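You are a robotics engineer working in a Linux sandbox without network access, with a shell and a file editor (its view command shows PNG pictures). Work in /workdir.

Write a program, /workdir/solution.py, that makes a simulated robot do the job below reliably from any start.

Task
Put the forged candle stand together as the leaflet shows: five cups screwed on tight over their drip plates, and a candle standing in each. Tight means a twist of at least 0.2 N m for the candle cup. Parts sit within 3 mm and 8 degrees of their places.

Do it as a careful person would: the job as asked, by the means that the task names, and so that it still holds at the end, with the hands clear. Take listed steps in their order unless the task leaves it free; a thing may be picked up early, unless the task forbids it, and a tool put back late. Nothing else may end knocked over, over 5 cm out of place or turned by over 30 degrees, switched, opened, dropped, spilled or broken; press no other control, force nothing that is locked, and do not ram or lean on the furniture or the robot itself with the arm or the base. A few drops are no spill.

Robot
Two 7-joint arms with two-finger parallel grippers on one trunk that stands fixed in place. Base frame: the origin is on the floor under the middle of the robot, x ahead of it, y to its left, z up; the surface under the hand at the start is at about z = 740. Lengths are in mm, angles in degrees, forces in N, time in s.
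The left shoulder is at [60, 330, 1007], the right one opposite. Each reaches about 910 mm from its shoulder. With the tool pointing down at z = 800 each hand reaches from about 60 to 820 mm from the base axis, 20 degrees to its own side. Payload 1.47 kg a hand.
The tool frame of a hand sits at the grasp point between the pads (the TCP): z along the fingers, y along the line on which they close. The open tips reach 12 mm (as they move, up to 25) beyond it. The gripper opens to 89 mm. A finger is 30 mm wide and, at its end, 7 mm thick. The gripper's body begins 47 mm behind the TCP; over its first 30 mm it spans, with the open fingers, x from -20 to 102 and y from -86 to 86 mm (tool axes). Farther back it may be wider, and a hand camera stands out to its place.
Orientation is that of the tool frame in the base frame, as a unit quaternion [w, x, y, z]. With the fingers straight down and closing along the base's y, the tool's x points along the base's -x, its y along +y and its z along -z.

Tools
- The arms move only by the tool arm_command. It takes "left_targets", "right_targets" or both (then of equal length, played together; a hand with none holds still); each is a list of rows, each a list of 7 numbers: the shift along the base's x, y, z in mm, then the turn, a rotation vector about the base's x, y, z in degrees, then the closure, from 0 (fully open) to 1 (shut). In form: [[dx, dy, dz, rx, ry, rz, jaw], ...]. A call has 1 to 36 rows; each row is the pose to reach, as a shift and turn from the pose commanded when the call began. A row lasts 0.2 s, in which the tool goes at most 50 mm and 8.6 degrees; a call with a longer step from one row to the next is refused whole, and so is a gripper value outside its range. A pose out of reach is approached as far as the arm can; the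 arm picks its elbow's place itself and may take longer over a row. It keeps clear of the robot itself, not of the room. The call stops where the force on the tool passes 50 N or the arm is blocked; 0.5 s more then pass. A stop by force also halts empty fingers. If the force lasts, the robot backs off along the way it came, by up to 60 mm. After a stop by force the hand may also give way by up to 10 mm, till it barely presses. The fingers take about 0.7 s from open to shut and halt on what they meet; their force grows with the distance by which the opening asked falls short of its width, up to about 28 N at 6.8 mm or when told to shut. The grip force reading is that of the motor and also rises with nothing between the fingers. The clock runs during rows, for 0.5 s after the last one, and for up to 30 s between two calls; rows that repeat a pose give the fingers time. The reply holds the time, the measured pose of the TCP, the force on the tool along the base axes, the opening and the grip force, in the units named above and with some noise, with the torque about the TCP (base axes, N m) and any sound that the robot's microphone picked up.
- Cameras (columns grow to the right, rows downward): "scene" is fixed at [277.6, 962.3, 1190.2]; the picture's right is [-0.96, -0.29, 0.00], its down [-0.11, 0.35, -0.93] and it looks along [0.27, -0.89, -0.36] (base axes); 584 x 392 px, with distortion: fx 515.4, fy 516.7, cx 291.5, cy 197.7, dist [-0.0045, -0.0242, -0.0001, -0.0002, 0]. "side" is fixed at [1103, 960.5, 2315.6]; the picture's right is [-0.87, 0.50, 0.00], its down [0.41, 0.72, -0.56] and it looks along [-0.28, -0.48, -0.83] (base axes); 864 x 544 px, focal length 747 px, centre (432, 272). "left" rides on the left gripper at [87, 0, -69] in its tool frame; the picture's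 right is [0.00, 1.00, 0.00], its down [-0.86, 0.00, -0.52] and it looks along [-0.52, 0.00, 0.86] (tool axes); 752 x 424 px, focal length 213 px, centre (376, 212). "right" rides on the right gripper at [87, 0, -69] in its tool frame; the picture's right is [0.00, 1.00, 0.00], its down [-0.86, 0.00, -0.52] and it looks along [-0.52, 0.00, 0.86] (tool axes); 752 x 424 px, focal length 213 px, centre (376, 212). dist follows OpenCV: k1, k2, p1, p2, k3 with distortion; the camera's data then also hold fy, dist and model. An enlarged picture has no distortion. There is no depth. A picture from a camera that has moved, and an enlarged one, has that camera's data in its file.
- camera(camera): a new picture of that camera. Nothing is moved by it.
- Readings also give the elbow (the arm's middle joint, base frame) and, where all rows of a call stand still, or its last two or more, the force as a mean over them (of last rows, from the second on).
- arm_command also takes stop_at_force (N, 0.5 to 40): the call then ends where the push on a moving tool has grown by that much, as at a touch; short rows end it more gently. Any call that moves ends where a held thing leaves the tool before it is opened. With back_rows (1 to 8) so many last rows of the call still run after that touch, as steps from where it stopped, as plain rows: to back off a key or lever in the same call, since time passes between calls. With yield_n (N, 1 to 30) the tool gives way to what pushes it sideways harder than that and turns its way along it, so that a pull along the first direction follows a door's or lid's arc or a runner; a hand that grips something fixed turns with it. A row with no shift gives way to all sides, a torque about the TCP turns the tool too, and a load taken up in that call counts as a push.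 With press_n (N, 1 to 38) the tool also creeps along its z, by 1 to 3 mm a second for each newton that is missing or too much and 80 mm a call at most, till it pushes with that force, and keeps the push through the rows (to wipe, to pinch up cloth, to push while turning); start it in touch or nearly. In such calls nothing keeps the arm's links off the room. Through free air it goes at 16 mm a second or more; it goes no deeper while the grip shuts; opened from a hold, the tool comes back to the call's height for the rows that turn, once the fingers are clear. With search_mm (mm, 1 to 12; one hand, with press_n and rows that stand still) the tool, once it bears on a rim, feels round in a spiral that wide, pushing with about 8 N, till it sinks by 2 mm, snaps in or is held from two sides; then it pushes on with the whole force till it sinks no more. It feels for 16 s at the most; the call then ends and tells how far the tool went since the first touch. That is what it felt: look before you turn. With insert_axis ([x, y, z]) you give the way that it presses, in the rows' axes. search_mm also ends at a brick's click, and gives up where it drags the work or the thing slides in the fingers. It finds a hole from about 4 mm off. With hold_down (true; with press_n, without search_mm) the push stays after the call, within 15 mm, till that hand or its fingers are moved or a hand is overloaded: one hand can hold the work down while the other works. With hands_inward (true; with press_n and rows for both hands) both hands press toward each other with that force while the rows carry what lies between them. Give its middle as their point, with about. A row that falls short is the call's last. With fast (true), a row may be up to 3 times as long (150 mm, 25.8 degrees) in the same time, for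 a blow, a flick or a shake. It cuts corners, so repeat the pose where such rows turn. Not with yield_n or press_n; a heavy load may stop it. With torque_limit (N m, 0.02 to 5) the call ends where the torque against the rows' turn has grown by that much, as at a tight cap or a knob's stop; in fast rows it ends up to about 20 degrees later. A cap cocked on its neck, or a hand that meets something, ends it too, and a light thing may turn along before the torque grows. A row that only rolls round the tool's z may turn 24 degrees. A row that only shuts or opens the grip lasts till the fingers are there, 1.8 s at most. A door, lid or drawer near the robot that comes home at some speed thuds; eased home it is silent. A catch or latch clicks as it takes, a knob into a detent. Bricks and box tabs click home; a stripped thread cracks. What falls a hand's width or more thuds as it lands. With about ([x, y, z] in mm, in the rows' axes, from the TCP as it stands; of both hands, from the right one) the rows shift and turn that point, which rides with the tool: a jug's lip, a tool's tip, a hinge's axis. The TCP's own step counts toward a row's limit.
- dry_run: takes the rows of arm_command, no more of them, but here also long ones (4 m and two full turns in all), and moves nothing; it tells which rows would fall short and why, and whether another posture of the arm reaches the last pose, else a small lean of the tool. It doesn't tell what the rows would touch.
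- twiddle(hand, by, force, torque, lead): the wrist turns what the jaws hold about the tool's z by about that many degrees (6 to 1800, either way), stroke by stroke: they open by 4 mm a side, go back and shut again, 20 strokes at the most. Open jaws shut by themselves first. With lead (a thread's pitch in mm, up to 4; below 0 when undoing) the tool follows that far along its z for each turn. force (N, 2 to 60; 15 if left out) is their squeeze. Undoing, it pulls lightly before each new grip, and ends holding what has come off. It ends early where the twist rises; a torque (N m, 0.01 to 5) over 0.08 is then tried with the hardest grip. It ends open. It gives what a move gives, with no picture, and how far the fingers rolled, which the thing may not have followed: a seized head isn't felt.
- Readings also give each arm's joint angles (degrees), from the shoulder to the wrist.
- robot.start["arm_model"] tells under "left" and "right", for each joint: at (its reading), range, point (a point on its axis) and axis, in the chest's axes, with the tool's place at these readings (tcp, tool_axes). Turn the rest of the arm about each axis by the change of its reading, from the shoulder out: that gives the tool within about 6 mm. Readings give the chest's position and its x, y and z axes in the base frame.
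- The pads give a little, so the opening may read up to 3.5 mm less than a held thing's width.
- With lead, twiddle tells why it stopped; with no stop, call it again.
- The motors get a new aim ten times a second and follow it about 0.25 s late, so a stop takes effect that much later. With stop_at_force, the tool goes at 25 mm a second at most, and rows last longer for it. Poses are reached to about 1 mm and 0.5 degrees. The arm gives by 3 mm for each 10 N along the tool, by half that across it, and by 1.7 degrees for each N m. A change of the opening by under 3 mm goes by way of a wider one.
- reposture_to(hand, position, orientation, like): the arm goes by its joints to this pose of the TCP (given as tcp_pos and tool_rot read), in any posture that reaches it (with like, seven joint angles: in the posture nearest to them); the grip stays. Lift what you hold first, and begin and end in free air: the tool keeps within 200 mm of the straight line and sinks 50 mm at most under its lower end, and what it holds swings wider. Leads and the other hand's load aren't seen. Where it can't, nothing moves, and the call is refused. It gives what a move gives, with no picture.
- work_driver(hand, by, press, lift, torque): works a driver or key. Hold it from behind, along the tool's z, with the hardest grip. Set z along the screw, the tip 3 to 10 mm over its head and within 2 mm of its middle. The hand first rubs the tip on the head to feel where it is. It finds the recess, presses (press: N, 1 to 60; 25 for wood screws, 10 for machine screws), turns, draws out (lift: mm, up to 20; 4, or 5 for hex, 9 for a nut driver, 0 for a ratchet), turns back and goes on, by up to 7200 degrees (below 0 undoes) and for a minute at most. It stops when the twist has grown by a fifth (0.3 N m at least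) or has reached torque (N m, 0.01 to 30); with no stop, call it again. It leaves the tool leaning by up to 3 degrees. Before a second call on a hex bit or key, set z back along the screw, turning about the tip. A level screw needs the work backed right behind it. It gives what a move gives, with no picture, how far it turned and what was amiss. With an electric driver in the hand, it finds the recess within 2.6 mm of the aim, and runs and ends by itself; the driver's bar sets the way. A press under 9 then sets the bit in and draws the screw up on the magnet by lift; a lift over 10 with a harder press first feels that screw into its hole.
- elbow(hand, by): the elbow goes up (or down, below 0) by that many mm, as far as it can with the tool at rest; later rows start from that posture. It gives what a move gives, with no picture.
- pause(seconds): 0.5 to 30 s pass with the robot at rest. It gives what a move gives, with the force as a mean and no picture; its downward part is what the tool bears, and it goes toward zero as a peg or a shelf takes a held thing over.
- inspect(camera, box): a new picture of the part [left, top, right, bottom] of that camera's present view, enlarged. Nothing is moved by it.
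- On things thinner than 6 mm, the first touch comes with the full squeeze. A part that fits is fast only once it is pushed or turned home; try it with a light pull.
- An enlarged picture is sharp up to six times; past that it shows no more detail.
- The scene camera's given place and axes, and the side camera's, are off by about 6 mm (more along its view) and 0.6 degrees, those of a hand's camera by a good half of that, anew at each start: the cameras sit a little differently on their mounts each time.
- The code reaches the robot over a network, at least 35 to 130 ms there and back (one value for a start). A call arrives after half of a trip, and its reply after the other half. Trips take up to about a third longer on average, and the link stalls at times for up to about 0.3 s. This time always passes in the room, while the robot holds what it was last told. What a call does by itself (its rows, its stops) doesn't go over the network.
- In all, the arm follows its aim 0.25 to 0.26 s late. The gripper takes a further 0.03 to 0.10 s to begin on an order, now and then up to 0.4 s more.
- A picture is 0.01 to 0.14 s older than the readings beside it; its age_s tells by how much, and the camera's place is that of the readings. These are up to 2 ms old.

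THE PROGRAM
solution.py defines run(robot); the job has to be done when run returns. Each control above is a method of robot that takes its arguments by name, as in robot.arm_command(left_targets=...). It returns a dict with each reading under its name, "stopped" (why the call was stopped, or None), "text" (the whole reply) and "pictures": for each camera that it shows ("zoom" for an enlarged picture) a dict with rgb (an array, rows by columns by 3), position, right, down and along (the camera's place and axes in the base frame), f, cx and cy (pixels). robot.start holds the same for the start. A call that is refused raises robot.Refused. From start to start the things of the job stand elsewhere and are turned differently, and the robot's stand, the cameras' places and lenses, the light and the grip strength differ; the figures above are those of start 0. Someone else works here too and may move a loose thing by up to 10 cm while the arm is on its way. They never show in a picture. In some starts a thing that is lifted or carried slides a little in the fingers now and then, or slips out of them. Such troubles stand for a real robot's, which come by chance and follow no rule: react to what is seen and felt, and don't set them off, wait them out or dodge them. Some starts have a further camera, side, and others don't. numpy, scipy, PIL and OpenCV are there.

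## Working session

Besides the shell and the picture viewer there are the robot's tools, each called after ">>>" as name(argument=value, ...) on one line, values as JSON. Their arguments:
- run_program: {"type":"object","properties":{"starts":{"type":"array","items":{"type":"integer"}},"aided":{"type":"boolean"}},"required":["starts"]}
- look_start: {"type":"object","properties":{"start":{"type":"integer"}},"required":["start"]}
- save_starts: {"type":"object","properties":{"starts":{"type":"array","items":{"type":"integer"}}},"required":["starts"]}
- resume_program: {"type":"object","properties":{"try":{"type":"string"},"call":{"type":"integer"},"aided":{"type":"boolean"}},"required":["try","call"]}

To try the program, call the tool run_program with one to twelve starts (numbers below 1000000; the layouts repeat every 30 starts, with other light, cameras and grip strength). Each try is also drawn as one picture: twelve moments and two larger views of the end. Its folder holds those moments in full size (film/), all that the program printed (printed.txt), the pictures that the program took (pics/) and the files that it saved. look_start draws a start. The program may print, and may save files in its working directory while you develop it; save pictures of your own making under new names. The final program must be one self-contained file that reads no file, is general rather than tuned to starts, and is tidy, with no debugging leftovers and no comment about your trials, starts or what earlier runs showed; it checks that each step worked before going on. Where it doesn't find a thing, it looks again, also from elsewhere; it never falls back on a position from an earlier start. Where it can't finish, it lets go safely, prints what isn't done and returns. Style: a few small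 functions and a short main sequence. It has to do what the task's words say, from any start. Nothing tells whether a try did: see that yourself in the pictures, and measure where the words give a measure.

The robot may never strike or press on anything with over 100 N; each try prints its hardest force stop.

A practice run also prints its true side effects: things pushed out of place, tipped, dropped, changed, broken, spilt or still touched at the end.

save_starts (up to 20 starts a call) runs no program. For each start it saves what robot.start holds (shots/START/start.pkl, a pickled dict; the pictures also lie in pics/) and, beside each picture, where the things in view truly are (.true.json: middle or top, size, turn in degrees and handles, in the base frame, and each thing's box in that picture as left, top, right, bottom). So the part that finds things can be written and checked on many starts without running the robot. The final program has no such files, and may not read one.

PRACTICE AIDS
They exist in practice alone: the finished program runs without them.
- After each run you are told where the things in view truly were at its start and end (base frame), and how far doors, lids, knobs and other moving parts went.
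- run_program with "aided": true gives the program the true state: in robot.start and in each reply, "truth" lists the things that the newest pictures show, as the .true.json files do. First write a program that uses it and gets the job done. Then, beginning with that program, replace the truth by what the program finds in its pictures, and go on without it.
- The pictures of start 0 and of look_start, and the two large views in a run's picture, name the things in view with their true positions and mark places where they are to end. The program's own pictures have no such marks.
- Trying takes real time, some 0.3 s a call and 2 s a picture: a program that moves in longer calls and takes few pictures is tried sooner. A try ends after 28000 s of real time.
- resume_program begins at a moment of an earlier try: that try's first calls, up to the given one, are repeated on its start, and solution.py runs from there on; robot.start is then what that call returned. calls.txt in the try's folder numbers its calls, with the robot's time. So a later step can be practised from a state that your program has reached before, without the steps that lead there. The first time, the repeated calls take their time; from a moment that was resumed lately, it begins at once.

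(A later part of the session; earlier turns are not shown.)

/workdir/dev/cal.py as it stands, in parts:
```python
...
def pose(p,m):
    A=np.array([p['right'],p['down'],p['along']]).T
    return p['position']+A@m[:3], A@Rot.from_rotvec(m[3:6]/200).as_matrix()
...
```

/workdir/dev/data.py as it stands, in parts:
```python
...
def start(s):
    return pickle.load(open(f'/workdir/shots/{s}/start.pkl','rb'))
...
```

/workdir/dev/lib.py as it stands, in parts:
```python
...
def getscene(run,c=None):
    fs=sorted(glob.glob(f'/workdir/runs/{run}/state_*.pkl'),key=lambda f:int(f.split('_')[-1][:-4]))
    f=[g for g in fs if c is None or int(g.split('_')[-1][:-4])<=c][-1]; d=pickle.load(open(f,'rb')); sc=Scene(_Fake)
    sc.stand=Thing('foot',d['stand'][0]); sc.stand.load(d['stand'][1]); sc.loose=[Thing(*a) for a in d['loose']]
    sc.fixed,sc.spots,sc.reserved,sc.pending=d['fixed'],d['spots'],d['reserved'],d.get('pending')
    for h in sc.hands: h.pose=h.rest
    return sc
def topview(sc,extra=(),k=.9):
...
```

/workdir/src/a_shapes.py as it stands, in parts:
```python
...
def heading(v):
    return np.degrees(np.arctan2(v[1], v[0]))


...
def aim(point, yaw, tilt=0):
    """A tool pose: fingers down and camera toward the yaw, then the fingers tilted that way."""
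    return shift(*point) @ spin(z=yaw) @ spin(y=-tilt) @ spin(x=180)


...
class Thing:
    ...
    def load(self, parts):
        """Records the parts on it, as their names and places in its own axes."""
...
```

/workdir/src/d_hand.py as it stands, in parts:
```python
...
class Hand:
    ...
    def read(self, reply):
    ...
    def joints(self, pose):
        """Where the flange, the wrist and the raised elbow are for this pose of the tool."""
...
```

```bash
cd /workdir && cat src/b_vision.py src/c_find.py
```

```text
# ---------------------------------------------------------------- pictures

CAMERA = shift(86.63, .05, -69.25) @ spin(y=-31.14) @ spin(z=90)


class View:
    """A picture from a hand camera, with the error of the camera's mount taken out."""

    def __init__(self, picture, mount, width):
        self.rgb, self.f, self.width = picture["rgb"], picture["f"], width
        self.middle = np.array([picture["cx"], picture["cy"]]) - .5
        self.given = np.eye(4)
        self.given[:3] = np.array([picture[k] for k in ("right", "down", "along", "position")]).T
        self.tool = self.given @ np.linalg.inv(CAMERA)
        self.correct(mount)
        self.fields = {}

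    def correct(self, mount):
        pose = self.given @ shift(*mount[:3]) @ spin(*mount[3:])
        self.eye, self.axes = pose[:3, 3], pose[:3, :3]

    def pixel(self, points):
        ray = (points - self.eye) @ self.axes
        return (ray[..., :2] / np.maximum(ray[..., 2:], 1) * self.f + self.middle).astype("f4")

    def shows(self, points):
        """Which points are in the picture and not behind the gripper."""
        uv = self.pixel(points)
        rays = apply(np.linalg.inv(self.tool), points) - CAMERA[:3, 3]
        cuts = (gripper(self.width)[:7, :, None] - CAMERA[:3, 3]) / rays
        behind = np.any(cuts.min(1).max(2) < np.minimum(cuts.max(1).min(2), 1), 0) & (rays[:, 0] < 0)
        return np.all((uv > 2) & (uv < np.array(self.rgb.shape[1::-1]) - 3), 1) & ~behind

    def field(self, blur):
        """Direction of the edges as a doubled angle; its length tells how they stand out."""
        if blur not in self.fields:
            image = cv2.GaussianBlur(np.sqrt(self.rgb.astype("f4") + 4), (0, 0), .6 + .4 * blur)
            gx, gy = cv2.Sobel(image, cv2.CV_32F, 1, 0), cv2.Sobel(image, cv2.CV_32F, 0, 1)
            xx, yy, xy = (cv2.transform(a * b, np.ones((1, 3))) for a, b in ((gx, gx), (gy, gy), (gx, gy)))
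            scale = np.sqrt((xx + yy + 1e-6) * (cv2.GaussianBlur(xx + yy, (0, 0), 2.5 + blur) + 6 / (1 + blur)))
            self.fields[blur] = cv2.GaussianBlur(np.dstack([(xx - yy) / scale, 2 * xy / scale]), (0, 0), .4 + .7 * blur)
        return self.fields[blur]


def visible(edges, pose, view, blockers):
    """Points and tangents of the edges that should show in the view."""
    to_eye = apply(np.linalg.inv(pose), view.eye) - edges[:, :3]
    one, other = (np.einsum("ij,ij->i", edges[:, k:k + 3], to_eye) > 0 for k in (6, 9))
    points = apply(pose, edges[:, :3])
    some = np.flatnonzero(np.where(edges[:, 12] > 0, one | other, (one != other) & (edges[:, 12] == 0)))
    some = some[view.shows(points[some])]
    beside = apply(pose, edges[some, :3] + 2 * unit(edges[some, 6:9] + edges[some, 9:12]))
    depth = np.linalg.norm(points - view.eye, axis=1)
    cell = (view.pixel(np.r_[beside, points]) * depth.mean() / view.f / 2.5).clip(0, 999).astype(int) @ (1, 1000)
    cell = np.unique(cell, return_inverse=True)[1]
    nearest = np.full(len(cell), np.inf)
    np.minimum.at(nearest, cell[len(some):], depth)
    some = some[depth[some] < nearest[cell[:len(some)]] + 10]
    if len(blockers):
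        steps = np.minimum(np.arange(12, 300, 2.5), depth[some, None])
        rays = points[some, None] + unit(view.eye - points[some])[:, None] * steps[..., None]
        some = some[~np.isin(*(np.floor(p / 4.5).astype(int) @ (1, 1000, 1000000) for p in (rays, blockers))).any(1)]
    return points[some], edges[some, 3:6] @ pose[:3, :3].T


def matcher(edges, pose, pivot, views, blockers, blur):
    """A function that rates small steps from the pose by how well the edges lie on those of the views."""
    terms, total = [], 0
    for view in views:
        points, tangents = visible(edges, pose, view, blockers)
        if len(points) < 10:
            continue
        some = np.linspace(0, len(points) - 1, min(len(points), 80 + 400 // len(views))).astype(int)
        points, tangents = points[some], tangents[some]
        uv = view.pixel(points)
        u, v = unit(view.pixel(points + .5 * tangents) - uv).T
        moves = np.r_[np.eye(3)[:, None] + 0 * points, np.cross(np.radians(np.eye(3))[:, None], points - pivot)]
        slope = (view.pixel(points + moves) - view.pixel(points - moves)) / 2
        pixels = blur * view.f / np.linalg.norm(pivot - view.eye)
        terms.append((view.field(min((0, 2, 4, 8), key=lambda b: abs(b - pixels))), uv, slope.reshape(6, -1),
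                      np.c_[v * v - u * u, -2 * u * v].ravel()))
        total += len(points)

    def rate(steps):
        score = np.zeros(len(steps))
        for field, uv, slope, direction in terms:
            where = (steps.astype("f4") @ slope).reshape(len(steps), -1, 2) + uv
            score += cv2.remap(field, where, None, cv2.INTER_LINEAR).reshape(len(steps), -1) @ direction
        return score / max(total, 1)
    return rate


def fit(edges, pose, views, spread, blockers=NOTHING, blurs=(1, .4, 0), axes=np.eye(3), size=100, trust=0):
    """The pose within the spread (three shifts, three turns, along the axes) that fits the views, and its score.

    Going to the end of a spread costs so much trust.
    """
    rng = np.random.default_rng(0)
    pivot = apply(pose, edges[:, :3].mean(0))
    basis = np.kron(np.eye(2), axes.T) * np.array(spread, float)[:, None]
    crowd, best = rng.uniform(-1, 1, (4 * size, 6)), np.zeros(6)
    crowd[0] = 0
    for blur in blurs:
        middle = best @ basis
        rate = matcher(edges, nudged(pose, middle, pivot), pivot + middle[:3], views, blockers, blur)
        score = rate(crowd @ basis - middle) - trust * np.sum(crowd ** 2, 1)
        for _ in range(10):
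            order = np.argsort(-score)[:size]
            crowd, score = crowd[order], score[order]
            a, b, c = rng.integers(size, size=(3, size))
            trial = np.clip(crowd[a // 2] + .6 * (crowd[b] - crowd[c]) + rng.normal(0, .002, (size, 6)), -1, 1)
            crowd = np.r_[crowd, trial]
            score = np.r_[score, rate(trial @ basis - middle) - trust * np.sum(trial ** 2, 1)]
        best = crowd[score.argmax()]
    return nudged(pose, best @ basis, pivot), score.max()


def fit_turned(edges, pose, views, spread, blurs):
    """The fit of an upright shape that looks the same from both ends, however it is turned."""
    return max((fit(edges, pose @ spin(z=turn), views, (spread, spread, 0, 0, 0, 10), blurs=blurs, size=50)
                for turn in range(-90, 90, 15)), key=itemgetter(1))


# ---------------------------------------------------------------- finding things

# Logarithms of red/green and green/blue, counted from the colour of the table.
PALETTE = {"table": [(0, 0), (.01, -.03)], "iron": [(-.11, -.22), (-.06, -.13)],
           "wax": [(-.08, .03), (-.03, .1), (.03, .2)], "brown": [(.1, .05)],
           "copper": [(.27, .16), (.39, .23)], "brass": [(.08, .4), (.15, .7)]}
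COLOURS = [*PALETTE, "white", "dark"]
CELL = np.array([3., 3., 7.])
CORNER = np.array([130., -750., TABLE + 4])
GRID = (340, 530, 14)


def colours(view):
    """For each pixel its place in COLOURS, from 1; 0 where the gripper shows."""
    image = np.log(cv2.GaussianBlur(view.rgb.astype("f4"), (0, 0), .6) + 10)
    spots = np.mgrid[250:850:8, -500:650:8, TABLE:TABLE + 1].reshape(3, -1).T
    u, v = view.pixel(spots).astype(int).T
    inside = (u > 100) & (u < 650) & (v > 0) & (v < 240)
    red, green, blue = (image - np.median(image[v[inside], u[inside]], 0)).transpose(2, 0, 1)
    found = np.argmin([np.min([np.hypot(1.7 * (red - green - a), green - blue - b) for a, b in shades], 0)
                       for shades in PALETTE.values()], 0)
    found[(found == 1) & (green > .15)] = COLOURS.index("white")
    found[(found == 0) & (green < -.5)] = COLOURS.index("dark")
    rows, columns = np.mgrid[4:len(found):8, 4:found.shape[1]:8]
    rays = np.c_[(np.c_[columns.ravel(), rows.ravel()] - view.middle) / view.f, np.ones(rows.size)] @ view.axes.T
    free = cv2.erode(view.shows(view.eye + 300 * rays).reshape(rows.shape).astype("u1"), np.ones((3, 3)))
    return (found + 1).astype("u1") * cv2.resize(free, found.shape[::-1], interpolation=cv2.INTER_NEAREST)


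def calibrate(views):
    """The error of a camera's mount: that for which its views agree on the grain of the table."""
    middle = np.mean([view.eye[1] for view in views])
    spots = np.mgrid[230:900:1.5, middle - 420:middle + 380:1.5, TABLE:TABLE + 1][..., 0].transpose(1, 2, 0)
    greys = [np.log(view.rgb.astype("f4").mean(2) + 4) for view in views]
    bares = [cv2.erode(cv2.medianBlur((colours(view) == 1).astype("u1"), 3), np.ones((9, 9)), borderValue=0)
             for view in views]
    mount = np.zeros(6)
    for blur in (4, 4, 3, 2, 2, 1.2, 1.2, 1.2, 1.2):
        terms, used = [], []
        for view, grey, bare in zip(views, greys, bares):
            uv, ray = view.pixel(spots), spots[::3, ::3] - view.eye
            bare = cv2.remap(bare, uv, None, cv2.INTER_NEAREST).astype("f4")
            grey = cv2.remap(grey, uv, None, cv2.INTER_LINEAR) * bare
            grain = np.subtract(*(cv2.GaussianBlur(grey, (0, 0), s) / (cv2.GaussianBlur(bare, (0, 0), s) + 1e-4)
                                  for s in (blur, 2.5 * blur)))
            gx, gy = (g[::3, ::3] for g in np.gradient(grain, 1.5))
            slope = np.dstack([gx, gy, -(gx * ray[..., 0] + gy * ray[..., 1]) / ray[..., 2]])
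            terms.append(np.dstack([grain[::3, ::3], slope @ view.axes, np.radians(np.cross(ray, slope)) @ view.axes]))
            used.append((bare[::3, ::3] > 0) & (np.linalg.norm(ray, axis=2) < 520))
        terms, used = np.array(terms), np.array(used)
        terms = (terms - (terms * used[..., None]).sum(0) / (used.sum(0)[..., None] + 1e-6))[used & (used.sum(0) > 1)]
        error, slope = terms[:, 0], terms[:, 1:]
        weighted = slope.T / (1 + (error / 3 / np.median(abs(error))) ** 2)
        mount += 1.5 * np.linalg.solve(weighted @ slope, weighted @ error)
        for view in views:
            view.correct(mount)
    return mount


def vote(views):
    """For each colour, the share of the views that see it through each cell of a grid over the table."""
    votes = np.zeros((len(COLOURS), GRID[2], *GRID[:2]), "f4")
    spots = np.indices(GRID[:2]).transpose(1, 2, 0) * CELL[:2] + CORNER[:2]
    for view in views:
        found = colours(view)
        weight = np.clip(2.2 - np.linalg.norm(spots - view.eye[:2], axis=2) / 280, 0, 1).astype("f4")
        lens = np.c_[np.eye(3, 2) * view.f, np.r_[view.middle, 1]] @ view.axes.T
        for level in range(GRID[2]):
            warp = lens @ np.c_[(0, CELL[1], 0), (CELL[0], 0, 0), CORNER + level * CELL * UP - view.eye]
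            seen = cv2.warpPerspective(found, warp, GRID[1::-1], flags=cv2.INTER_NEAREST | cv2.WARP_INVERSE_MAP)
            for index in range(len(COLOURS)):
                votes[index, level] += (seen == index + 1) * weight
    votes /= np.maximum(votes.sum(0), 1.2)
    return dict(zip(COLOURS, votes.transpose(0, 2, 3, 1)))


def regions(share, least):
    """The cells of each region of at least that many cells in which the share is high."""
    labels, _ = ndimage.label(ndimage.binary_opening(ndimage.uniform_filter(share, 3) > .55, iterations=3))
    return [np.argwhere(labels == label) for label in np.flatnonzero(np.bincount(labels.ravel())[1:] > least) + 1]


def rectangles(share, least):
    """The pose, half length and half width of the rectangle round each large region."""
    for cells in regions(share, least):
        middle, sides, turn = cv2.minAreaRect((cells * CELL[:2] + CORNER[:2]).astype("f4"))
        yield shift(*middle, TABLE) @ spin(z=turn + 90 * (sides[0] < sides[1])), max(sides) / 2 - 3, min(sides) / 2 - 3


def box(x, y, height):
    points = np.mgrid[-x:x:40j, -y:y:40j, height:0:-20].reshape(3, -1).T
    return points[(points[:, 2] == height) | (abs(points[:, :2]) > (x - 1, y - 1)).any(1)]


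def fixtures(views, votes):
    """Points on the candle rack, on the plates' board with its pegs, and round the leaflet."""
    points = [NOTHING, *(apply(pose, box(x, y, 260)) for pose, x, y in rectangles(votes["white"][..., 0], 2500))]
    for pose, x, y in rectangles(votes["brown"][..., 1] + votes["copper"][..., 1] + votes["wax"][..., 1] / 2, 700):
        edges, body = (RACK, box(140, 25, 24)) if y < 57 else (BOARD, np.r_[box(115, 65, 8), thinned(PEGS[:, :3], 3)])
        fits = [fit(edges, pose @ spin(z=turn), nearest_views(views, pose[:3, 3]), (25, 25, 0, 0, 0, 10), blurs=(6, 3, 0))
                for turn in (0, 180)]
        LOG.append(f"fixture {[(round(float(s), 2), p[:2, 3].round(), round(heading(p[:, 0]))) for p, s in fits]} {x:.0f} {y:.0f}")
        points.append(apply(max(fits, key=itemgetter(1))[0], body))
    return np.vstack(points)


def table_top(votes):
    """Which cells are over the table and off the leaflet."""
    top = np.zeros(GRID[:2], "u1")
    cv2.fillConvexPoly(top, cv2.convexHull(max(regions(votes["table"][..., 0], 0), key=len)[:, ::-1].astype("i4")), 1)
    top = cv2.erode(top, np.ones((11, 11)), borderValue=0)
    for pose, x, y in rectangles(votes["white"][..., 0], 2500):
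        cv2.fillConvexPoly(top, cv2.convexHull(((apply(pose, box(x + 9, y + 9, 1)) - CORNER) / CELL)[:, 1::-1].astype("i4")), 0)
    return top > 0


def turned_over(name, turn):
    """The pose of such a thing on the table over the origin, turned so far about its x axis."""
    pose = spin(x=turn) @ shift(z=-KINDS[name].height / 2)
    return shift(z=TABLE - apply(pose, KINDS[name].edges[:, :3])[:, 2].min()) @ pose


def resting(name):
    """The ways in which such a thing rests over the origin: first as it is laid out, then as it may fall."""
    turns = {"plate": (0, 180), "cup": (0, 90, 180)}.get(name, (0, 90))
    return [shift(z=TABLE + {"plate": 16, "candle": 5}.get(name, 0)), *(shift(z=5) @ turned_over(name, turn) for turn in turns)]


def guesses(name, rest, votes, count):
    """The poses at which the shape best fills cells of its colour and has other cells round it."""
    own = {"steel": ("iron", "white", "dark"), "iron": ("iron", "dark")}.get(KINDS[name].colour, [KINDS[name].colour])
    evidence = np.ascontiguousarray(.2 * (sum(votes.values()) - votes["table"]) + .8 * sum(votes[c] for c in own))
    body = thinned(apply(rest, KINDS[name].edges[:, :3]), 4)
    body = body[body[:, 2] < TABLE + 95]
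    halo = np.vstack([body + apply(spin(z=turn), (11, 0, 0)) for turn in range(0, 360, 45)])
    halo = halo[cKDTree(body[:, :2]).query(halo[:, :2])[0] > 8]
    if name == "spindle" and rest[2, 2] > .9:       # its sides mirror the table
        body, halo = (points[points[:, 2] > body[:, 2].max() - 8] for points in (body, halo))
    elif name == "spindle":
        body = apply(rest, KINDS[name].edges[:, :3] * (.5, .5, 1))
    cells = np.argwhere(evidence[..., :8].max(2) > .5)
    yaws = np.arange(0, 360, 8) if name in SEATS or abs(rest[2, 2]) < .9 else [0]

    def share(points, yaw):
        points = apply(spin(z=yaw), points[np.random.default_rng(0).integers(len(points), size=120)])
        x, y, z = np.round((points - CORNER * UP) / CELL).astype(int).T
        index = (cells @ (GRID[1], 1))[:, None] * GRID[2] + (x * GRID[1] + y) * GRID[2] + z.clip(0)
        return evidence.take(index, mode="clip").mean(1)
    scores = np.array([share(body, yaw) - .6 * share(halo, yaw) for yaw in yaws])
    best, found = scores.max(0), []
    while len(found) < count and best.max(initial=0) > .1:
        index = best.argmax()
        turned = spin(z=yaws[scores[:, index].argmax()]) @ rest
        found.append((best[index], shift(*cells[index] * CELL[:2] + CORNER[:2]) @ turned))
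        best[np.linalg.norm(cells - cells[index], axis=1) < 7] = 0
    return found


def nearest_views(views, point, count=5):
    return sorted((view for view in views if view.shows(point[None])[0]),
                  key=lambda view: np.linalg.norm(view.eye - point))[:count]


def erase(votes, points, colours):
    """Takes what lies under or over the points out of the votes for these colours."""
    covered = np.zeros(GRID[:2], bool)
    covered[tuple(np.round((points - CORNER) / CELL).astype(int)[:, :2].clip(0, np.array(GRID[:2]) - 1).T)] = True
    covered = ndimage.binary_dilation(ndimage.binary_fill_holes(ndimage.binary_dilation(covered, iterations=2)))
    for colour in colours:
        votes[colour][covered] = 0


def settle(thing, views):
    """The pose near a guess that fits the views, and its score. The guess at a short lying thing may point any way."""
    edges, pose = thing.exposed(), thing.pose
    middle = apply(pose, edges[:, :3].mean(0))
    views = nearest_views(views, middle)
    if not thing.fallen:
        return fit(edges, pose, views, (7, 7, 0, 0, 0, 10 * (thing.name in SEATS)), blurs=(2, 0), size=50)
    turns = range(0, 360 if thing.name == "cup" else 180, 30) if abs(pose[2, 2]) < .9 and thing.kind.width < 2 * thing.kind.height < 100 else [0]
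    return max((fit(edges, nudged(pose, np.array([0, 0, 0, 0, 0, turn]), middle), views, (9, 9, 8, 25, 25, 18),
                    blurs=(3, 1.5, 0), size=50, trust=.04) for turn in turns), key=itemgetter(1))


def search(views, votes, wanted, known, upset):
    """The wanted things, by name and number, as far as the views show them beside the known ones."""
    found = []
    for least in (.9, .6):
        rated = []
        for name, number in wanted.items():
            missing = number - sum(thing.name == name for thing in found)
            for way, rest in enumerate(resting(name)[:None if upset else 1] * (missing > 0)):
                for fill, pose in guesses(name, rest, votes, missing + 6):
                    pose, score = settle(Thing(name, pose, way > 0), views)
                    rated.append((score + fill / 2 - .05 * (way > 0), Thing(name, pose, way > 0)))
                    LOG.append((least, name, way, pose[:3, 3].round(), round(lean(pose)), round(score, 2), round(float(fill), 2)))
        for score, thing in sorted(rated, key=first, reverse=True):
            others = cKDTree(np.vstack([NOTHING, *(other.points() for other in known + found)]))
            if (score > least and sum(other.name == thing.name for other in found) < wanted[thing.name]
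                    and np.mean(others.query(thing.points())[0] < 4) < .15):
                found.append(thing)
                thing.score = score
                erase(votes, thing.points(), COLOURS)
    return found
```

```bash
cd /workdir && cat dev/lib.py dev/sum.py dev/t_cover.py dev/ed.py dev/vv.py dev/t_views.py; ls runs | tail -12; ls dev
```

```text
import glob,pickle,os,sys,time; sys.path.insert(0,"/workdir/dev")
exec(''.join(open(f).read() for f in sorted(glob.glob('/workdir/src/[a-y]_*.py'))))
np.set_printoptions(suppress=True,precision=2,linewidth=200)
NAMES={'candle stand foot':'foot','twisted sleeve':'sleeve','long scrolled arm':'long arm','short scrolled arm':'short arm','brass collar':'collar','bright spindle':'spindle','drip plate':'plate','candle':'candle'}
def load(s,key='a'):
    f=sorted(glob.glob(f'/workdir/runs/*_start{s}/survey.pkl'))[-1]; S=pickle.load(open(f,'rb')); c=f.replace('survey','mount2')
    if not os.path.exists(c): pickle.dump({k:calibrate([View(p,np.zeros(6),9) for p in S['a'][k]]) for k in('left','right')},open(c,'wb'))
    M=pickle.load(open(c,'rb'))
    if key not in S: return None,None
    return [View(p,M[k],p.get('width',9)) for k in M for p in S[key][k]],S[key]['truth']
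def draw(v,edges,pose,blockers=np.zeros((0,3)),im=None,col=(0,255,0)):
    if im is None: im=(255*(v.rgb/255.)**.7).astype('u1')
    for u in v.pixel(visible(edges,pose,v,blockers)[0]): cv2.circle(im,tuple((u*8).round().astype(int).tolist()),7,col,-1,cv2.LINE_AA,3)
    return im
def sheet(ims,cols=2,sc=1.,f='/tmp/m.png'):
    W,H=int(752*sc),int(424*sc); o=[]
    for i in ims:
        k=min(W/i.shape[1],H/i.shape[0]); i=cv2.resize(i,None,fx=k,fy=k,interpolation=cv2.INTER_AREA)[:H,:W]; c=np.zeros((H,W,3),'u1'); c[:i.shape[0],:i.shape[1]]=i; o.append(c)
    while len(o)%cols: o.append(o[0]*0)
    cv2.imwrite(f,np.vstack([np.hstack(o[i:i+cols]) for i in range(0,len(o),cols)])[...,::-1])
LOG=[]
def getfit(run,n):
    who,edges,pose,d,spread,blockers,kw,p,sc,truth=pickle.load(open(glob.glob(f'/workdir/runs/{run}')[0]+f'/fits/{n:03d}.pkl','rb'))
    v=View.__new__(View); v.__dict__=dict(d,rgb=cv2.imdecode(d['rgb'],1)); return edges.astype(float),pose,v,spread,blockers,kw,p,sc,truth
def getviews(f):
    out=[]
    for d in pickle.load(open(f,'rb')): v=View.__new__(View); v.__dict__=d; out.append(v)
    return out
def rectify(v,pose,R,k,g=.7):
    y,x=np.mgrid[R:-R:-1/k,-R:R:1/k]; return cv2.remap((255*(v.rgb/255.)**g).astype('u1'),v.pixel(apply(pose,np.dstack([x,y,0*x]))),None,2)
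class _Fake:
    start=pickle.load(open('/workdir/shots/0/start.pkl','rb'))
def getscene(run,c=None):
    fs=sorted(glob.glob(f'/workdir/runs/{run}/state_*.pkl'),key=lambda f:int(f.split('_')[-1][:-4]))
    f=[g for g in fs if c is None or int(g.split('_')[-1][:-4])<=c][-1]; d=pickle.load(open(f,'rb')); sc=Scene(_Fake)
    sc.stand=Thing('foot',d['stand'][0]); sc.stand.load(d['stand'][1]); sc.loose=[Thing(*a) for a in d['loose']]
    sc.fixed,sc.spots,sc.reserved,sc.pending=d['fixed'],d['spots'],d['reserved'],d.get('pending')
    for h in sc.hands: h.pose=h.rest
    return sc
def topview(sc,extra=(),k=.9):
    im=np.full((int(900*k),int(1300*k),3),255,'u1')
    def put(P,col):
        for x,y in P[:,:2]: cv2.circle(im,(int((700-y)*k),int((1050-x)*k)),1,col,-1)
    put(sc.spots,(200,200,200)); put(sc.fixed,(200,120,0)); put(sc.stand.points(),(0,0,0))
    for t in sc.loose: put(t.points(),(0,0,255))
    for P in extra: put(P,(255,0,0))
    return im
"""short summary of the newest run (or the given ones)"""
import sys,glob,re,os,numpy as np
runs=sys.argv[1:] or [sorted(os.listdir('/workdir/runs'))[-1][:3]]
for d in sorted((d for r in runs for d in glob.glob(f'/workdir/runs/{r}*' if '_' not in r else f'/workdir/runs/{r}')),key=lambda d:(d.split('/')[-1][:3],int(d.split('start')[1]))):
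    if not os.path.exists(d+'/log.txt'): print(d,'no log'); continue
    L=[l for l in open(d+'/log.txt').read().replace('stops so far: 1, the hardest at 50 N','').split('\n') if not l.endswith('NOTE ') and 'held thing left' not in l]; shown=0; sc={}; last=''
    print('##',d.split('/')[-1],[l for l in L if l][-1][:60])
    for l in L:
        m=re.search(r'fit#(\d+) (\w+) (-?[\d.]+)',l)
        if re.search(r'\] (mount|take) ',l): last=l.split('] ')[1].split()[1]
        if m: sc.setdefault(m[2],[]).append((float(m[3]),m[1],last))
        m=re.search(r'lower (.*): entry ([\d.]+) end (\S+) left (\S+)',l)
        bad=m and float(m[4])>max(float(m[3]),0)+{'cup':5,'candle':2.5}.get(m[1],2.5)
        m=re.search(r'found (\d+) of (\d+)',l)
        if bad or m and (m[1]!=m[2] or float(l.split()[-1].strip("*"))<.7) or (any(k in l for k in('TROUBLE','CRASH','NOTE','DROP')) and 'left the fingers' not in l and 'thud' not in l or m and '*' in l) and (shown:=shown+1)<30: print('  ',re.sub(r' +',' ',re.sub(r'(candle|short arm|long arm) \[[^]]*\] [0-3] [\d.]+\*?;?|lacking {} lowest|miss .*|\d+s ','',l))[:330 if 'CRASH' in l else 150])
    tw=[]; t=0
    for l in L:
        m=re.search(r'twiddle.*rolled: (\S+)',l)
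        if m:
            t+=float(m[1])
            if 'stopped' in l: tw.append(f'{t:.0f}'+('' if 'torque asked' in l else '?')); t=0
    print('   low:',' '.join(f'{k[:5]} {min(v)[0]:.2f}#{min(v)[1]}{min(v)[2][:4]}' for k,v in sc.items()),'turns',*tw)
exec(open('/workdir/dev/lib.py').read())
import re
rng=np.random.default_rng(int(sys.argv[1])); N=int(sys.argv[2]); only=sys.argv[3:] 
states=[]
for f in glob.glob('/workdir/runs/02[78]_*/log.txt')+glob.glob('/workdir/runs/031*/log.txt'):
    for c,n in re.findall(r' c(\d+)\] mount (\w+(?: arm)?)',open(f).read()):
        if not only or n in only: states.append((f.split('/')[-2],int(c),n))
class Done(Exception): pass
def _tr(s,h,g): raise Done(LOG[-1])
Scene.travel=_tr
def chain(sc,t):
    p=plan_landing(sc,t,holds(sc,t,sc.points(t)))
    if p:
        a=t.pose@np.linalg.inv(p.hold)
        p.hand.width=9
        if p.hand.route(backed(a),sc.points())[0]<-18: return 'NOROUTE'
        return 'park' if unrest(t.name,p.goal)<100 else 'move'
    for o in sc.loose:
        if 0<np.linalg.norm((o.pose-t.pose)[:3,3])<160 and holds(sc,t,sc.points(t,o)) and holds(sc,o,sc.points(o)): return 'room'
    try:
        if t.name in SEATS:
            LOG.append('slide'); bring_arm_in(sc,t)
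        shove(sc,t)
    except Done as d: return 'slide' if str(d)=='slide' else 'shove '+('stand' if 'foot' in str(d) else 'it')
    return 'NONE'
res=Counter(); bad=[]
for i in range(N):
    run,c,name=states[rng.integers(len(states))]; sc=getscene(run,c); ts=[t for t in sc.loose if t.name==name]
    if not ts: continue
    t=ts[rng.integers(len(ts))]; tree=cKDTree(sc.points(t)); a,b=t.pose[:2,3],sc.stand.pose[:2,3]
    if len(sc.stand.parts)==0: continue
    rest=turned_over(name,0 if name=='plate' else 90 if name=='candle' or rng.random()<.7 else 0)
    while True:
        xy=a+(b-a)*rng.uniform(0,1.1)+rng.normal(0,50,2); t.pose=shift(*xy)@spin(z=rng.uniform(0,360))@rest; t.fallen=True
        P=t.points()
        if tree.query(P)[0].min()>3.5 and np.linalg.norm(P[:,:2]-b,axis=1).min()>78 and cKDTree(sc.fixed[:,:2]).query(P[:,:2])[0].min()>3.5: break
    t0=time.time(); r=chain(sc,t); res[name,r]+=1
    if r not in('park','move'): print(run,c,name,xy.round(),round(lean(t.pose)),r,f'{time.time()-t0:.0f}s',flush=True)
    if r in('NONE','NOROUTE'): bad.append(topview(sc,[t.points()]))
print(sorted(res.items()))
if bad: sheet(bad[:6],2,.95,f'/tmp/m{sys.argv[1]}.png')
def edit(f,*pairs):
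    f='/workdir/'+f; s=open(f).read()
    for a,b in pairs:
        if isinstance(a,tuple):
            i=s.index(a[0]); j=s.index(a[1],i) if a[1] else len(s); s=s[:i]+b+s[j:]
        else:
            assert a in s,(f,a); s=s.replace(a,b)
    open(f,'w').write(s)
"""draw the colour votes of saved views: RUN:CALL ..."""
exec(open('/workdir/dev/lib.py').read())
COL=dict(table=(200,180,140),iron=(60,70,140),wax=(255,255,150),brown=(120,70,30),copper=(255,100,30),brass=(200,200,0),white=(255,255,255),dark=(0,0,0))
ims=[]
for a in sys.argv[1:]:
    run,c=a.split(':'); V=getviews(f'/workdir/runs/{run}/views_{c}.pkl'); votes=vote(V); top=table_top(votes); fx=fixtures(votes)
    for lev in (0,2):
        im=sum(votes[k][...,lev,None]*np.array(COL[k]) for k in COL).astype('u1').copy()
        im[top&~ndimage.binary_erosion(top)]=(0,255,0)
        ij=np.round((fx[:,:2]-CORNER[:2])/3).astype(int).clip(0,(339,529)); im[ij[:,0][::7],ij[:,1][::7]]=(255,0,255)
        ims.append(cv2.resize(im[::-1,::-1],None,fx=1.45,fy=1.45,interpolation=cv2.INTER_NEAREST))
cv2.imwrite('/tmp/m.png',np.vstack([np.hstack(ims[i:i+2]) for i in range(0,len(ims),2)])[...,::-1])
exec(open('/workdir/dev/lib.py').read())
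def redo(run,c,draw_=False):
    V=getviews(f'/workdir/runs/{run}/views_{c}.pkl')
    f=sorted((g for g in glob.glob(f'/workdir/runs/{run}/state_*.pkl') if int(g.split('_')[-1][:-4])<c),key=lambda f:int(f.split('_')[-1][:-4]))[-1]
    d=pickle.load(open(f,'rb')); sc=Scene.__new__(Scene); sc.stand=Thing('foot',d['stand'][0]); sc.stand.load(d['stand'][1]); sc.reserved=d['reserved']
    t=time.time(); votes=sc.map_table(V); sc.find_stand(V,votes); want=Counter(n for n,_ in to_do(sc.stand)); LOG.clear()
    sc.loose=F=search(V,votes,want,[sc.stand],True)
    print(run,c,f'{time.time()-t:.0f}s lacking',dict(want-Counter(t.name for t in F)),'low %.2f'%min(t.score for t in F),[f'{t.name} {apply(t.pose,(0,0,t.kind.height/2)).round().astype(int)} l{lean(t.pose):.0f} h{heading(t.pose[:,2]):.0f} {t.score:.2f}' for t in F if t.fallen])
    return sc,V
if __name__=='__main__':
    for a in sys.argv[1:]: redo(*a.split(':')[:1],int(a.split(':')[1]))
031_start27
031_start28
031_start29
031_start7
032_start30
032_start31
032_start32
032_start33
032_start34
032_start35
032_start36
032_start38
__pycache__
base.py
build.sh
cal.py
data.py
det.py
ed.py
fs.py
lib.py
meas.py
mock.py
mont.py
res.sh
stress.py
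sum.py
sv.py
t_cover.py
t_fit.py
t_search.py
t_views.py
tail.py
view.py
vv.py
```

```bash
cd /workdir && for s in 32 38; do echo == $s; grep -v 'fit#\|NOTE $\|turned\|fixture\|stand 0\|twiddle\|confirm\|lower' runs/032_start$s/log.txt | cut -c1-190 | head -48; done
```

```text
== 32
[0s c0] free_hands  cpu 1
[96s c42] found 20 of 20 lacking {} lowest candle [498 575 745] 0 1.03; candle [504 519 745] 0 1.04
[96s c42] bring_foot_in  cpu 27
[96s c42] take foot left [652.1 164.  859.6] yaw -86 tilt 55
[134s c55] mount sleeve cpu 32
[134s c55] take sleeve left [674.4 589.  808.5] yaw 75 tilt 0
[164s c71] mount long arm cpu 35
[164s c71] take long arm left [794.1 156.  802. ] yaw 0 tilt 15
[180s c81] take long arm left [839.6 214.2 771.4] yaw 28 tilt 25
[205s c97] mount collar cpu 40
[205s c97] take collar left [611.  310.7 767.2] yaw 0 tilt 0
[220s c105] DROP collar row 4 of 14 at [548.4 249.1 896.9]
[222s c107] TROUBLE the collar left the fingers
[222s c107] free_hands  cpu 41
[313s c149] found 18 of 18 lacking {} lowest collar [608 305 758] 100 1.34*; candle [504 519 745] 0 1.07
[313s c149] mount collar cpu 85
[313s c149] take collar right [603.2 279.2 770.1] yaw 80 tilt 65
[350s c153] NOTE the right forearm leant on something, up to 6 N
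[352s c154] NOTE the right forearm leant on something, up to 47 N | hardest press of base, trunk or arm so far: 44 N
[353s c155] NOTE the right forearm leant on something, up to 48 N | hardest press of base, trunk or arm so far: 48 N
[353s c155] TROUBLE the fingers missed the collar
[353s c155] free_hands  cpu 87
[354s c156] NOTE the right forearm leant on something, up to 48 N | hardest press of base, trunk or arm so far: 48 N
[362s c158] NOTE hardest press of base, trunk or arm so far: 48 N
[365s c159] NOTE hardest press of base, trunk or arm so far: 48 N
[369s c161] NOTE hardest press of base, trunk or arm so far: 48 N
[373s c163] NOTE hardest press of base, trunk or arm so far: 48 N
[378s c165] NOTE hardest press of base, trunk or arm so far: 48 N
[381s c167] NOTE hardest press of base, trunk or arm so far: 48 N
[384s c169] NOTE hardest press of base, trunk or arm so far: 48 N
[387s c171] NOTE hardest press of base, trunk or arm so far: 48 N
[389s c173] NOTE hardest press of base, trunk or arm so far: 48 N
[393s c175] NOTE hardest press of base, trunk or arm so far: 48 N
[398s c177] NOTE hardest press of base, trunk or arm so far: 48 N
[402s c178] NOTE hardest press of base, trunk or arm so far: 48 N
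[405s c180] NOTE hardest press of base, trunk or arm so far: 48 N
[410s c182] NOTE hardest press of base, trunk or arm so far: 48 N
[414s c184] NOTE hardest press of base, trunk or arm so far: 48 N
[416s c186] NOTE hardest press of base, trunk or arm so far: 48 N
[419s c188] NOTE hardest press of base, trunk or arm so far: 48 N
[422s c190] NOTE hardest press of base, trunk or arm so far: 48 N
[426s c192] NOTE hardest press of base, trunk or arm so far: 48 N
[426s c193] found 18 of 18 lacking {} lowest collar [610 256 754] 79 1.29*; candle [498 575 745] 0 1.04
[426s c193] mount collar cpu 135
[426s c193] take collar left [607.4 239.2 775.5] yaw -98 tilt 35
[461s c194] NOTE hardest press of base, trunk or arm so far: 48 N
[466s c195] NOTE hardest press of base, trunk or arm so far: 48 N
[466s c196] NOTE hardest press of base, trunk or arm so far: 48 N
== 38
[0s c0] free_hands  cpu 1
[89s c41] found 20 of 20 lacking {} lowest candle [440 408 745] 0 0.89; short arm [814 180 740] 0 1.12
[89s c41] bring_foot_in  cpu 28
[89s c41] take sleeve right [537.  -39.9 808.5] yaw 30 tilt 0
[118s c48] put_down sleeve at [ 538.5 -342.   740. ] lean 0 [ 538.5 -342.   808.5] yaw 0 tilt 0
[120s c49] DROP sleeve row 1 of 11 at [536.7 -73.8 873. ]
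[122s c51] TROUBLE the sleeve left the fingers
[122s c51] free_hands  cpu 34
[196s c90] found 20 of 20 lacking {} lowest candle [440 408 745] 0 0.94; long arm [697 417 740] 0 1.12
[196s c90] bring_foot_in  cpu 85
[196s c90] take sleeve right [535.9 -42.7 808.5] yaw 60 tilt 0
[241s c97] put_down sleeve at [ 538.4 -342.3  740. ] lean 0 [ 538.4 -342.3  808.5] yaw 0 tilt 0
[243s c98] DROP sleeve row 3 of 11 at [ 539.3 -143.9  874.3]
[245s c100] TROUBLE the sleeve left the fingers
[245s c100] free_hands  cpu 92
[317s c139] found 20 of 20 lacking {} lowest sleeve [ 554 -172  755] 90 0.89*; candle [442 409 746] 1 0.89*
[317s c139] bring_foot_in  cpu 143
[317s c139] take collar right [512.5  79.5 767.2] yaw 45 tilt 0
[357s c146] put_down collar at [ 491.  -366.3  740. ] lean 0 [ 491.  -366.3  767.2] yaw 0 tilt 0
[366s c152] take cup right [390.5  -8.3 778.7] yaw 45 tilt 0
[378s c159] put_down cup at [ 323.1 -101.9  740. ] lean 0 [ 323.1 -101.9  778.7] yaw 30 tilt 0
[385s c165] take foot right [698.3 -45.  877.4] yaw 18 tilt 45
[421s c178] mount sleeve cpu 153
[421s c178] take sleeve right [ 538.1 -201.3  771.2] yaw 61 tilt 25
[432s c185] put_down sleeve at [ 561.6 -534.3  802. ] lean 180 [ 547.6 -526.2  768.8] yaw -30 tilt 65
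[442s c191] take sleeve right [ 561.6 -534.3  808.5] yaw -15 tilt 0
[457s c199] NOTE right hand out of reach, approached as far as the arm can: row 16 (row 16: joint 1, 6 at its end (1 is at the shoulder); short by 25.0 mm and 2.0 degrees)
[457s c199] TROUBLE the right hand falls short
[457s c199] free_hands  cpu 156
[458s c200] NOTE right hand out of reach, approached as far as the arm can: row 2 (row 2: joint 1, 6 at its end (1 is at the shoulder); short by 13.0 mm and 0.0 degrees)
[458s c201] put_down sleeve at [610.3  -6.  740.2] lean 1 [610.4  -6.1 807.3] yaw 30 tilt 0
[460s c202] NOTE right hand out of reach, approached as far as the arm can: row 2 (row 2: joint 1, 6 at its end (1 is at the shoulder); short by 23.0 mm and 0.0 degrees)
[460s c202] TROUBLE the right hand falls short
[460s c202] free_hands  cpu 157
[461s c203] NOTE right hand out of reach, approached as far as the arm can: row 2 (row 2: joint 1, 6 at its end (1 is at the shoulder); short by 15.0 mm and 0.0 degrees)
[461s c204] put_down sleeve at [610.3  -6.  740.2] lean 1 [610.4  -6.1 807.3] yaw 30 tilt 0
[462s c205] NOTE right hand out of reach, approached as far as the arm can: row 2 (row 2: joint 1, 6 at its end (1 is at the shoulder); short by 29.0 mm and 0.0 degrees)
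[462s c205] TROUBLE the right hand falls short
[462s c205] free_hands  cpu 157
[463s c206] NOTE right hand out of reach, approached as far as the arm can: row 1 (row 1: joint 1, 6 at its end (1 is at the shoulder); short by 6.0 mm and 0.0 degrees)
[463s c207] put_down sleeve at [610.3  -6.  740.2] lean 1 [610.4  -6.1 807.3] yaw 30 tilt 0
[465s c208] NOTE right hand out of reach, approached as far as the arm can: row 2 (row 2: joint 1, 6 at its end (1 is at the shoulder); short by 24.0 mm and 1.0 degrees)
[465s c208] TROUBLE the right hand falls short
[465s c208] CRASH Traceback (most recent call last): | line 1504, in run | line 1428, in run | line 1522, in free_hands | RuntimeError: given up
[465s c208] end cpu 158 rss 320
```

```bash
cd /workdir && grep -E 'c(149|15[0-7])\]' runs/032_start32/moves.txt | cut -c1-330; echo; grep -E 'c(19[0-9]|20[0-3])\]' runs/032_start38/moves.txt | cut -c1-260; python3 - <<'E'
import pickle
d=pickle.load(open('/workdir/shots/0/start.pkl','rb'))
import pprint; pprint.pprint(d['arm_model'],width=200)
print([k for k in d])
E
```

```text
[347s c150] right n=17 [ 192.1  133.  -121.5   54.9  -38.4   44.6    0.4] -> [594.9, 224.2, 798.3] w=50.0 F=[-0.4, -1.2, 0.2] T=[-0.02, 0.05, 0.0] q=[ -6  99  75  79 -66  10 -32] 
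[348s c151] right n=1 [0.  0.  0.  0.  0.  0.  0.4] -> [595.0, 224.2, 797.8] w=54.1 F=[-0.6, -0.2, -0.4] T=[-0.05, 0.02, -0.03] q=[ -6  99  75  79 -66  10 -32] 
[350s c153] right n=1 [ 1.5 19.1 -9.6  0.1 -0.1 -0.6  0.4] -> [595.9, 243.1, 787.6] w=54.1 F=[0.0, -0.6, 0.5] T=[0.02, -0.05, 0.02] q=[ -2 100  76  74 -65  10 -33] the right forearm leant on something, up to 6 N
[352s c154] right n=2 [  6.8  36.1 -17.3   0.   -0.1  -0.1   0.4] -> [614.6, 278.5, 791.0] w=54.1 F=[-0.4, -0.6, 0.2] T=[-0.02, -0.02, 0.03] q=[  8 104  81  60 -61  13 -41] the right forearm leant on something, up to 47 N | hardest press of base, trunk or arm so far: 44 N
[353s c155] right n=1 [0. 0. 0. 0. 0. 0. 1.] -> [610.6, 281.8, 791.9] w=0.0 F=[0.0, 0.5, -0.1] T=[-0.02, -0.01, 0.0] q=[  8 104  82  60 -60  13 -42] the right forearm leant on something, up to 48 N | hardest press of base, trunk or arm so far: 48 N
[354s c156] right n=3 [ -7.  -35.9  16.2   0.    0.    0.    1. ] -> [598.0, 246.5, 791.1] w=0.0 F=[1.2, 2.4, 6.2] T=[0.14, -0.08, 0.0] q=[ -1 100  76  73 -64   9 -34] the right forearm leant on something, up to 48 N | hardest press of base, trunk or arm so far: 48 N

[441s c190] right n=1 [0.  0.  0.  0.  0.  0.  0.5] -> [546.3, -523.8, 768.5] w=45.3 F=[-1.0, 0.3, -0.2] T=[-0.03, 0.0, 0.02] q=[ 141  -54 -156  140   13  -79  -18] 
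[442s c191] right n=3 [-39.5  22.1  21.3   0.    0.    0.    0.5] -> [506.5, -502.5, 790.5] w=45.3 F=[-0.3, 1.2, 0.5] T=[0.01, 0.02, 0.01] q=[ 138  -51 -151  149   15  -85  -19] 
[446s c192] right n=11 [ 54.  -32.4  78.1  24.5  60.1  12.9   0.5] -> [561.1, -534.9, 867.2] w=45.3 F=[-0.3, -0.3, -0.5] T=[0.0, 0.0, 0.03] q=[ 133  -70 -107   58  116  -88 -157] 
[447s c193] right n=1 [0.  0.  0.  0.  0.  0.  0.4] -> [560.6, -535.1, 866.7] w=50.4 F=[0.2, -0.3, 0.2] T=[0.0, -0.05, -0.02] q=[ 133  -70 -107   58  116  -88 -157] 
[448s c195] right n=1 [  0.6   1.9 -19.    0.2  -0.    0.2   0.4] -> [560.1, -533.3, 847.9] w=50.4 F=[-0.6, 0.3, 0.0] T=[0.02, -0.02, 0.02] q=[ 132  -70 -107   61  115  -86 -156] 
[450s c196] right n=2 [  0.3   0.1 -39.9   0.   -0.1  -0.    0.4] -> [561.4, -533.7, 807.5] w=50.4 F=[0.0, 0.7, -0.2] T=[-0.04, -0.03, 0.02] q=[ 132  -73 -110   63  115  -81 -155] 
[451s c197] right n=1 [0. 0. 0. 0. 0. 0. 1.] -> [561.5, -534.1, 807.8] w=31.6 F=[1.0, 1.7, -0.1] T=[-0.01, -0.01, -0.01] q=[ 132  -73 -110   62  115  -81 -156] 
[452s c198] right n=3 [ 0.3 -0.6 34.4 -0.   0.3  0.1  1. ] -> [562.4, -534.7, 843.6] w=31.6 F=[-0.3, -0.4, -1.7] T=[0.01, 0.0, -0.02] q=[ 133  -71 -108   60  115  -85 -157] 
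[457s c199] right n=21 [-141.2  615.9  194.3    0.1    0.    58.5    1. ] -> [455.0, -70.7, 990.3] w=31.6 F=[0.2, 0.4, -0.7] T=[-0.01, -0.02, -0.02] q=[ 175  -56  -94   76  124  -95 -138] right hand out of reach, approached as far as the arm can: row 16 (row 1
[458s c200] right n=3 [ 0.  0. 40.  0.  0.  0.  1.] -> [453.0, -72.7, 1002.2] w=31.6 F=[0.2, -0.7, -1.8] T=[0.01, 0.01, 0.0] q=[ 176  -54  -95   74  126  -95 -139] right hand out of reach, approached as far as the arm can: row 2 (row 2: joint 1, 6 at its end (
[460s c202] right n=9 [ 156.5   66.7 -160.1   -0.1   -0.1    0.7    1. ] -> [459.3, -71.9, 994.4] w=31.6 F=[0.0, 0.0, -1.6] T=[-0.01, -0.05, -0.01] q=[ 176  -55  -95   74  125  -94 -140] right hand out of reach, approached as far as the arm can: row 2 (row 2: 
[461s c203] right n=3 [ 0.  0. 40.  0.  0.  0.  1.] -> [457.7, -73.5, 1006.8] w=31.6 F=[-0.2, 0.1, -2.0] T=[-0.04, 0.04, -0.04] q=[ 175  -55  -94   74  125  -95 -140] right hand out of reach, approached as far as the arm can: row 2 (row 2: joint 1, 6 at its en
{'left': {'at': [39.38, -14.17, -14.07, 122.9, -3.61, 70.9, -153.1],
          'axis': [[0.0, 0.0, -1.0], [0.6345, 0.773, 0.0], [0.1892, -0.1553, -0.9696], [0.4333, 0.8993, -0.0595], [-0.8426, 0.4276, 0.3273], [0.4525, 0.8917, 0.0001], [0.0, -0.0001, 1.0]],
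          'point': [[60.0, 330.0, 0.0], [60.0, 330.0, 0.0], [4.6, 375.5, 284.1], [50.8, 354.0, 296.6], [364.2, 200.5, 257.5], [364.2, 200.5, 257.5], [432.0, 166.1, 160.5]],
          'range': [[-175.0, 175.0], [-116.0, 118.0], [-175.0, 175.0], [-3.0, 181.0], [-175.0, 175.0], [-95.0, 178.0], [-175.0, 175.0]],
          'slides': [False, False, False, False, False, False, False],
          'tcp': [432.0, 166.1, 10.7],
          'tool_axes': [[-1.0, 0.0002, 0.0], [0.0002, 1.0, 0.0001], [0.0, 0.0001, -1.0]]},
 'right': {'at': [81.61, -30.51, -48.06, 120.91, -22.52, 81.26, -138.55],
           'axis': [[0.0, 0.0, 1.0], [-0.9893, 0.1459, 0.0], [-0.0741, -0.5023, 0.8615], [-0.5677, 0.7315, 0.3777], [0.7415, 0.6536, -0.1514], [-0.6614, 0.7501, -0.0009], [0.001, -0.0003, -1.0]],
           'point': [[60.0, -330.0, 0.0], [60.0, -330.0, 0.0], [38.3, -477.2, 252.4], [81.3, -453.0, 270.2], [363.0, -244.1, 289.2], [363.0, -244.1, 289.2], [420.1, -193.9, 192.2]],
           'range': [[-175.0, 175.0], [-116.0, 118.0], [-175.0, 175.0], [-3.0, 181.0], [-175.0, 175.0], [-95.0, 178.0], [-175.0, 175.0]],
           'slides': [False, False, False, False, False, False, False],
           'tcp': [420.3, -194.0, 42.4],
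           'tool_axes': [[-1.0, 0.0009, -0.001], [0.0009, 1.0, -0.0003], [0.001, -0.0003, -1.0]]}}
['stopped', 'text', 'clock', 'left_tcp_pos', 'left_tool_rot', 'left_contact_force', 'left_wrist_torque', 'left_grip_width', 'left_finger_force', 'left_joint angles', 'left_elbow', 'right_tcp_pos', 'right_tool_rot', 'right_contact_force', 'right_wrist_torque', 'right_grip_width', 'right_finger_force', 'right_joint angles', 'right_elbow', 'chest position', 'chest axes', 'pictures', 'arm_model']
```

```bash
cd /workdir && cat > /tmp/t.py <<'E'
exec(open('/workdir/dev/lib.py').read())
sc=getscene('032_start32',149); h=sc.hands[1]
tool=aim((603.2,279.2,770.1),80,65); print(h.joints(tool),sc.stand.pose[:3,3],[p[0] for p in sc.stand.parts], heading(sc.stand.pose[:,0]))
cv2.imwrite('/tmp/m.png',topview(sc,[np.array(h.joints(tool))])[...,::-1])
E
python3 /tmp/t.py; ls runs/032_start32 | head -30
```

```text
(array([564.36,  58.92, 874.4 ]), array([489.74,  66.2 , 861.98]), array([ 275.61, -131.22, 1058.24])) [382.26  81.54 740.  ] ['sleeve', 'long arm'] -86.16663232109697
calls.txt
film
film.png
fits
log.txt
moves.txt
pics
printed.txt
solution.py
state_0.pkl
state_1026.pkl
state_1027.pkl
state_107.pkl
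state_1070.pkl
state_149.pkl
state_155.pkl
state_193.pkl
state_205.pkl
state_242.pkl
state_253.pkl
state_290.pkl
state_302.pkl
state_340.pkl
state_357.pkl
state_374.pkl
state_384.pkl
state_42.pkl
state_426.pkl
state_471.pkl
state_487.pkl
```

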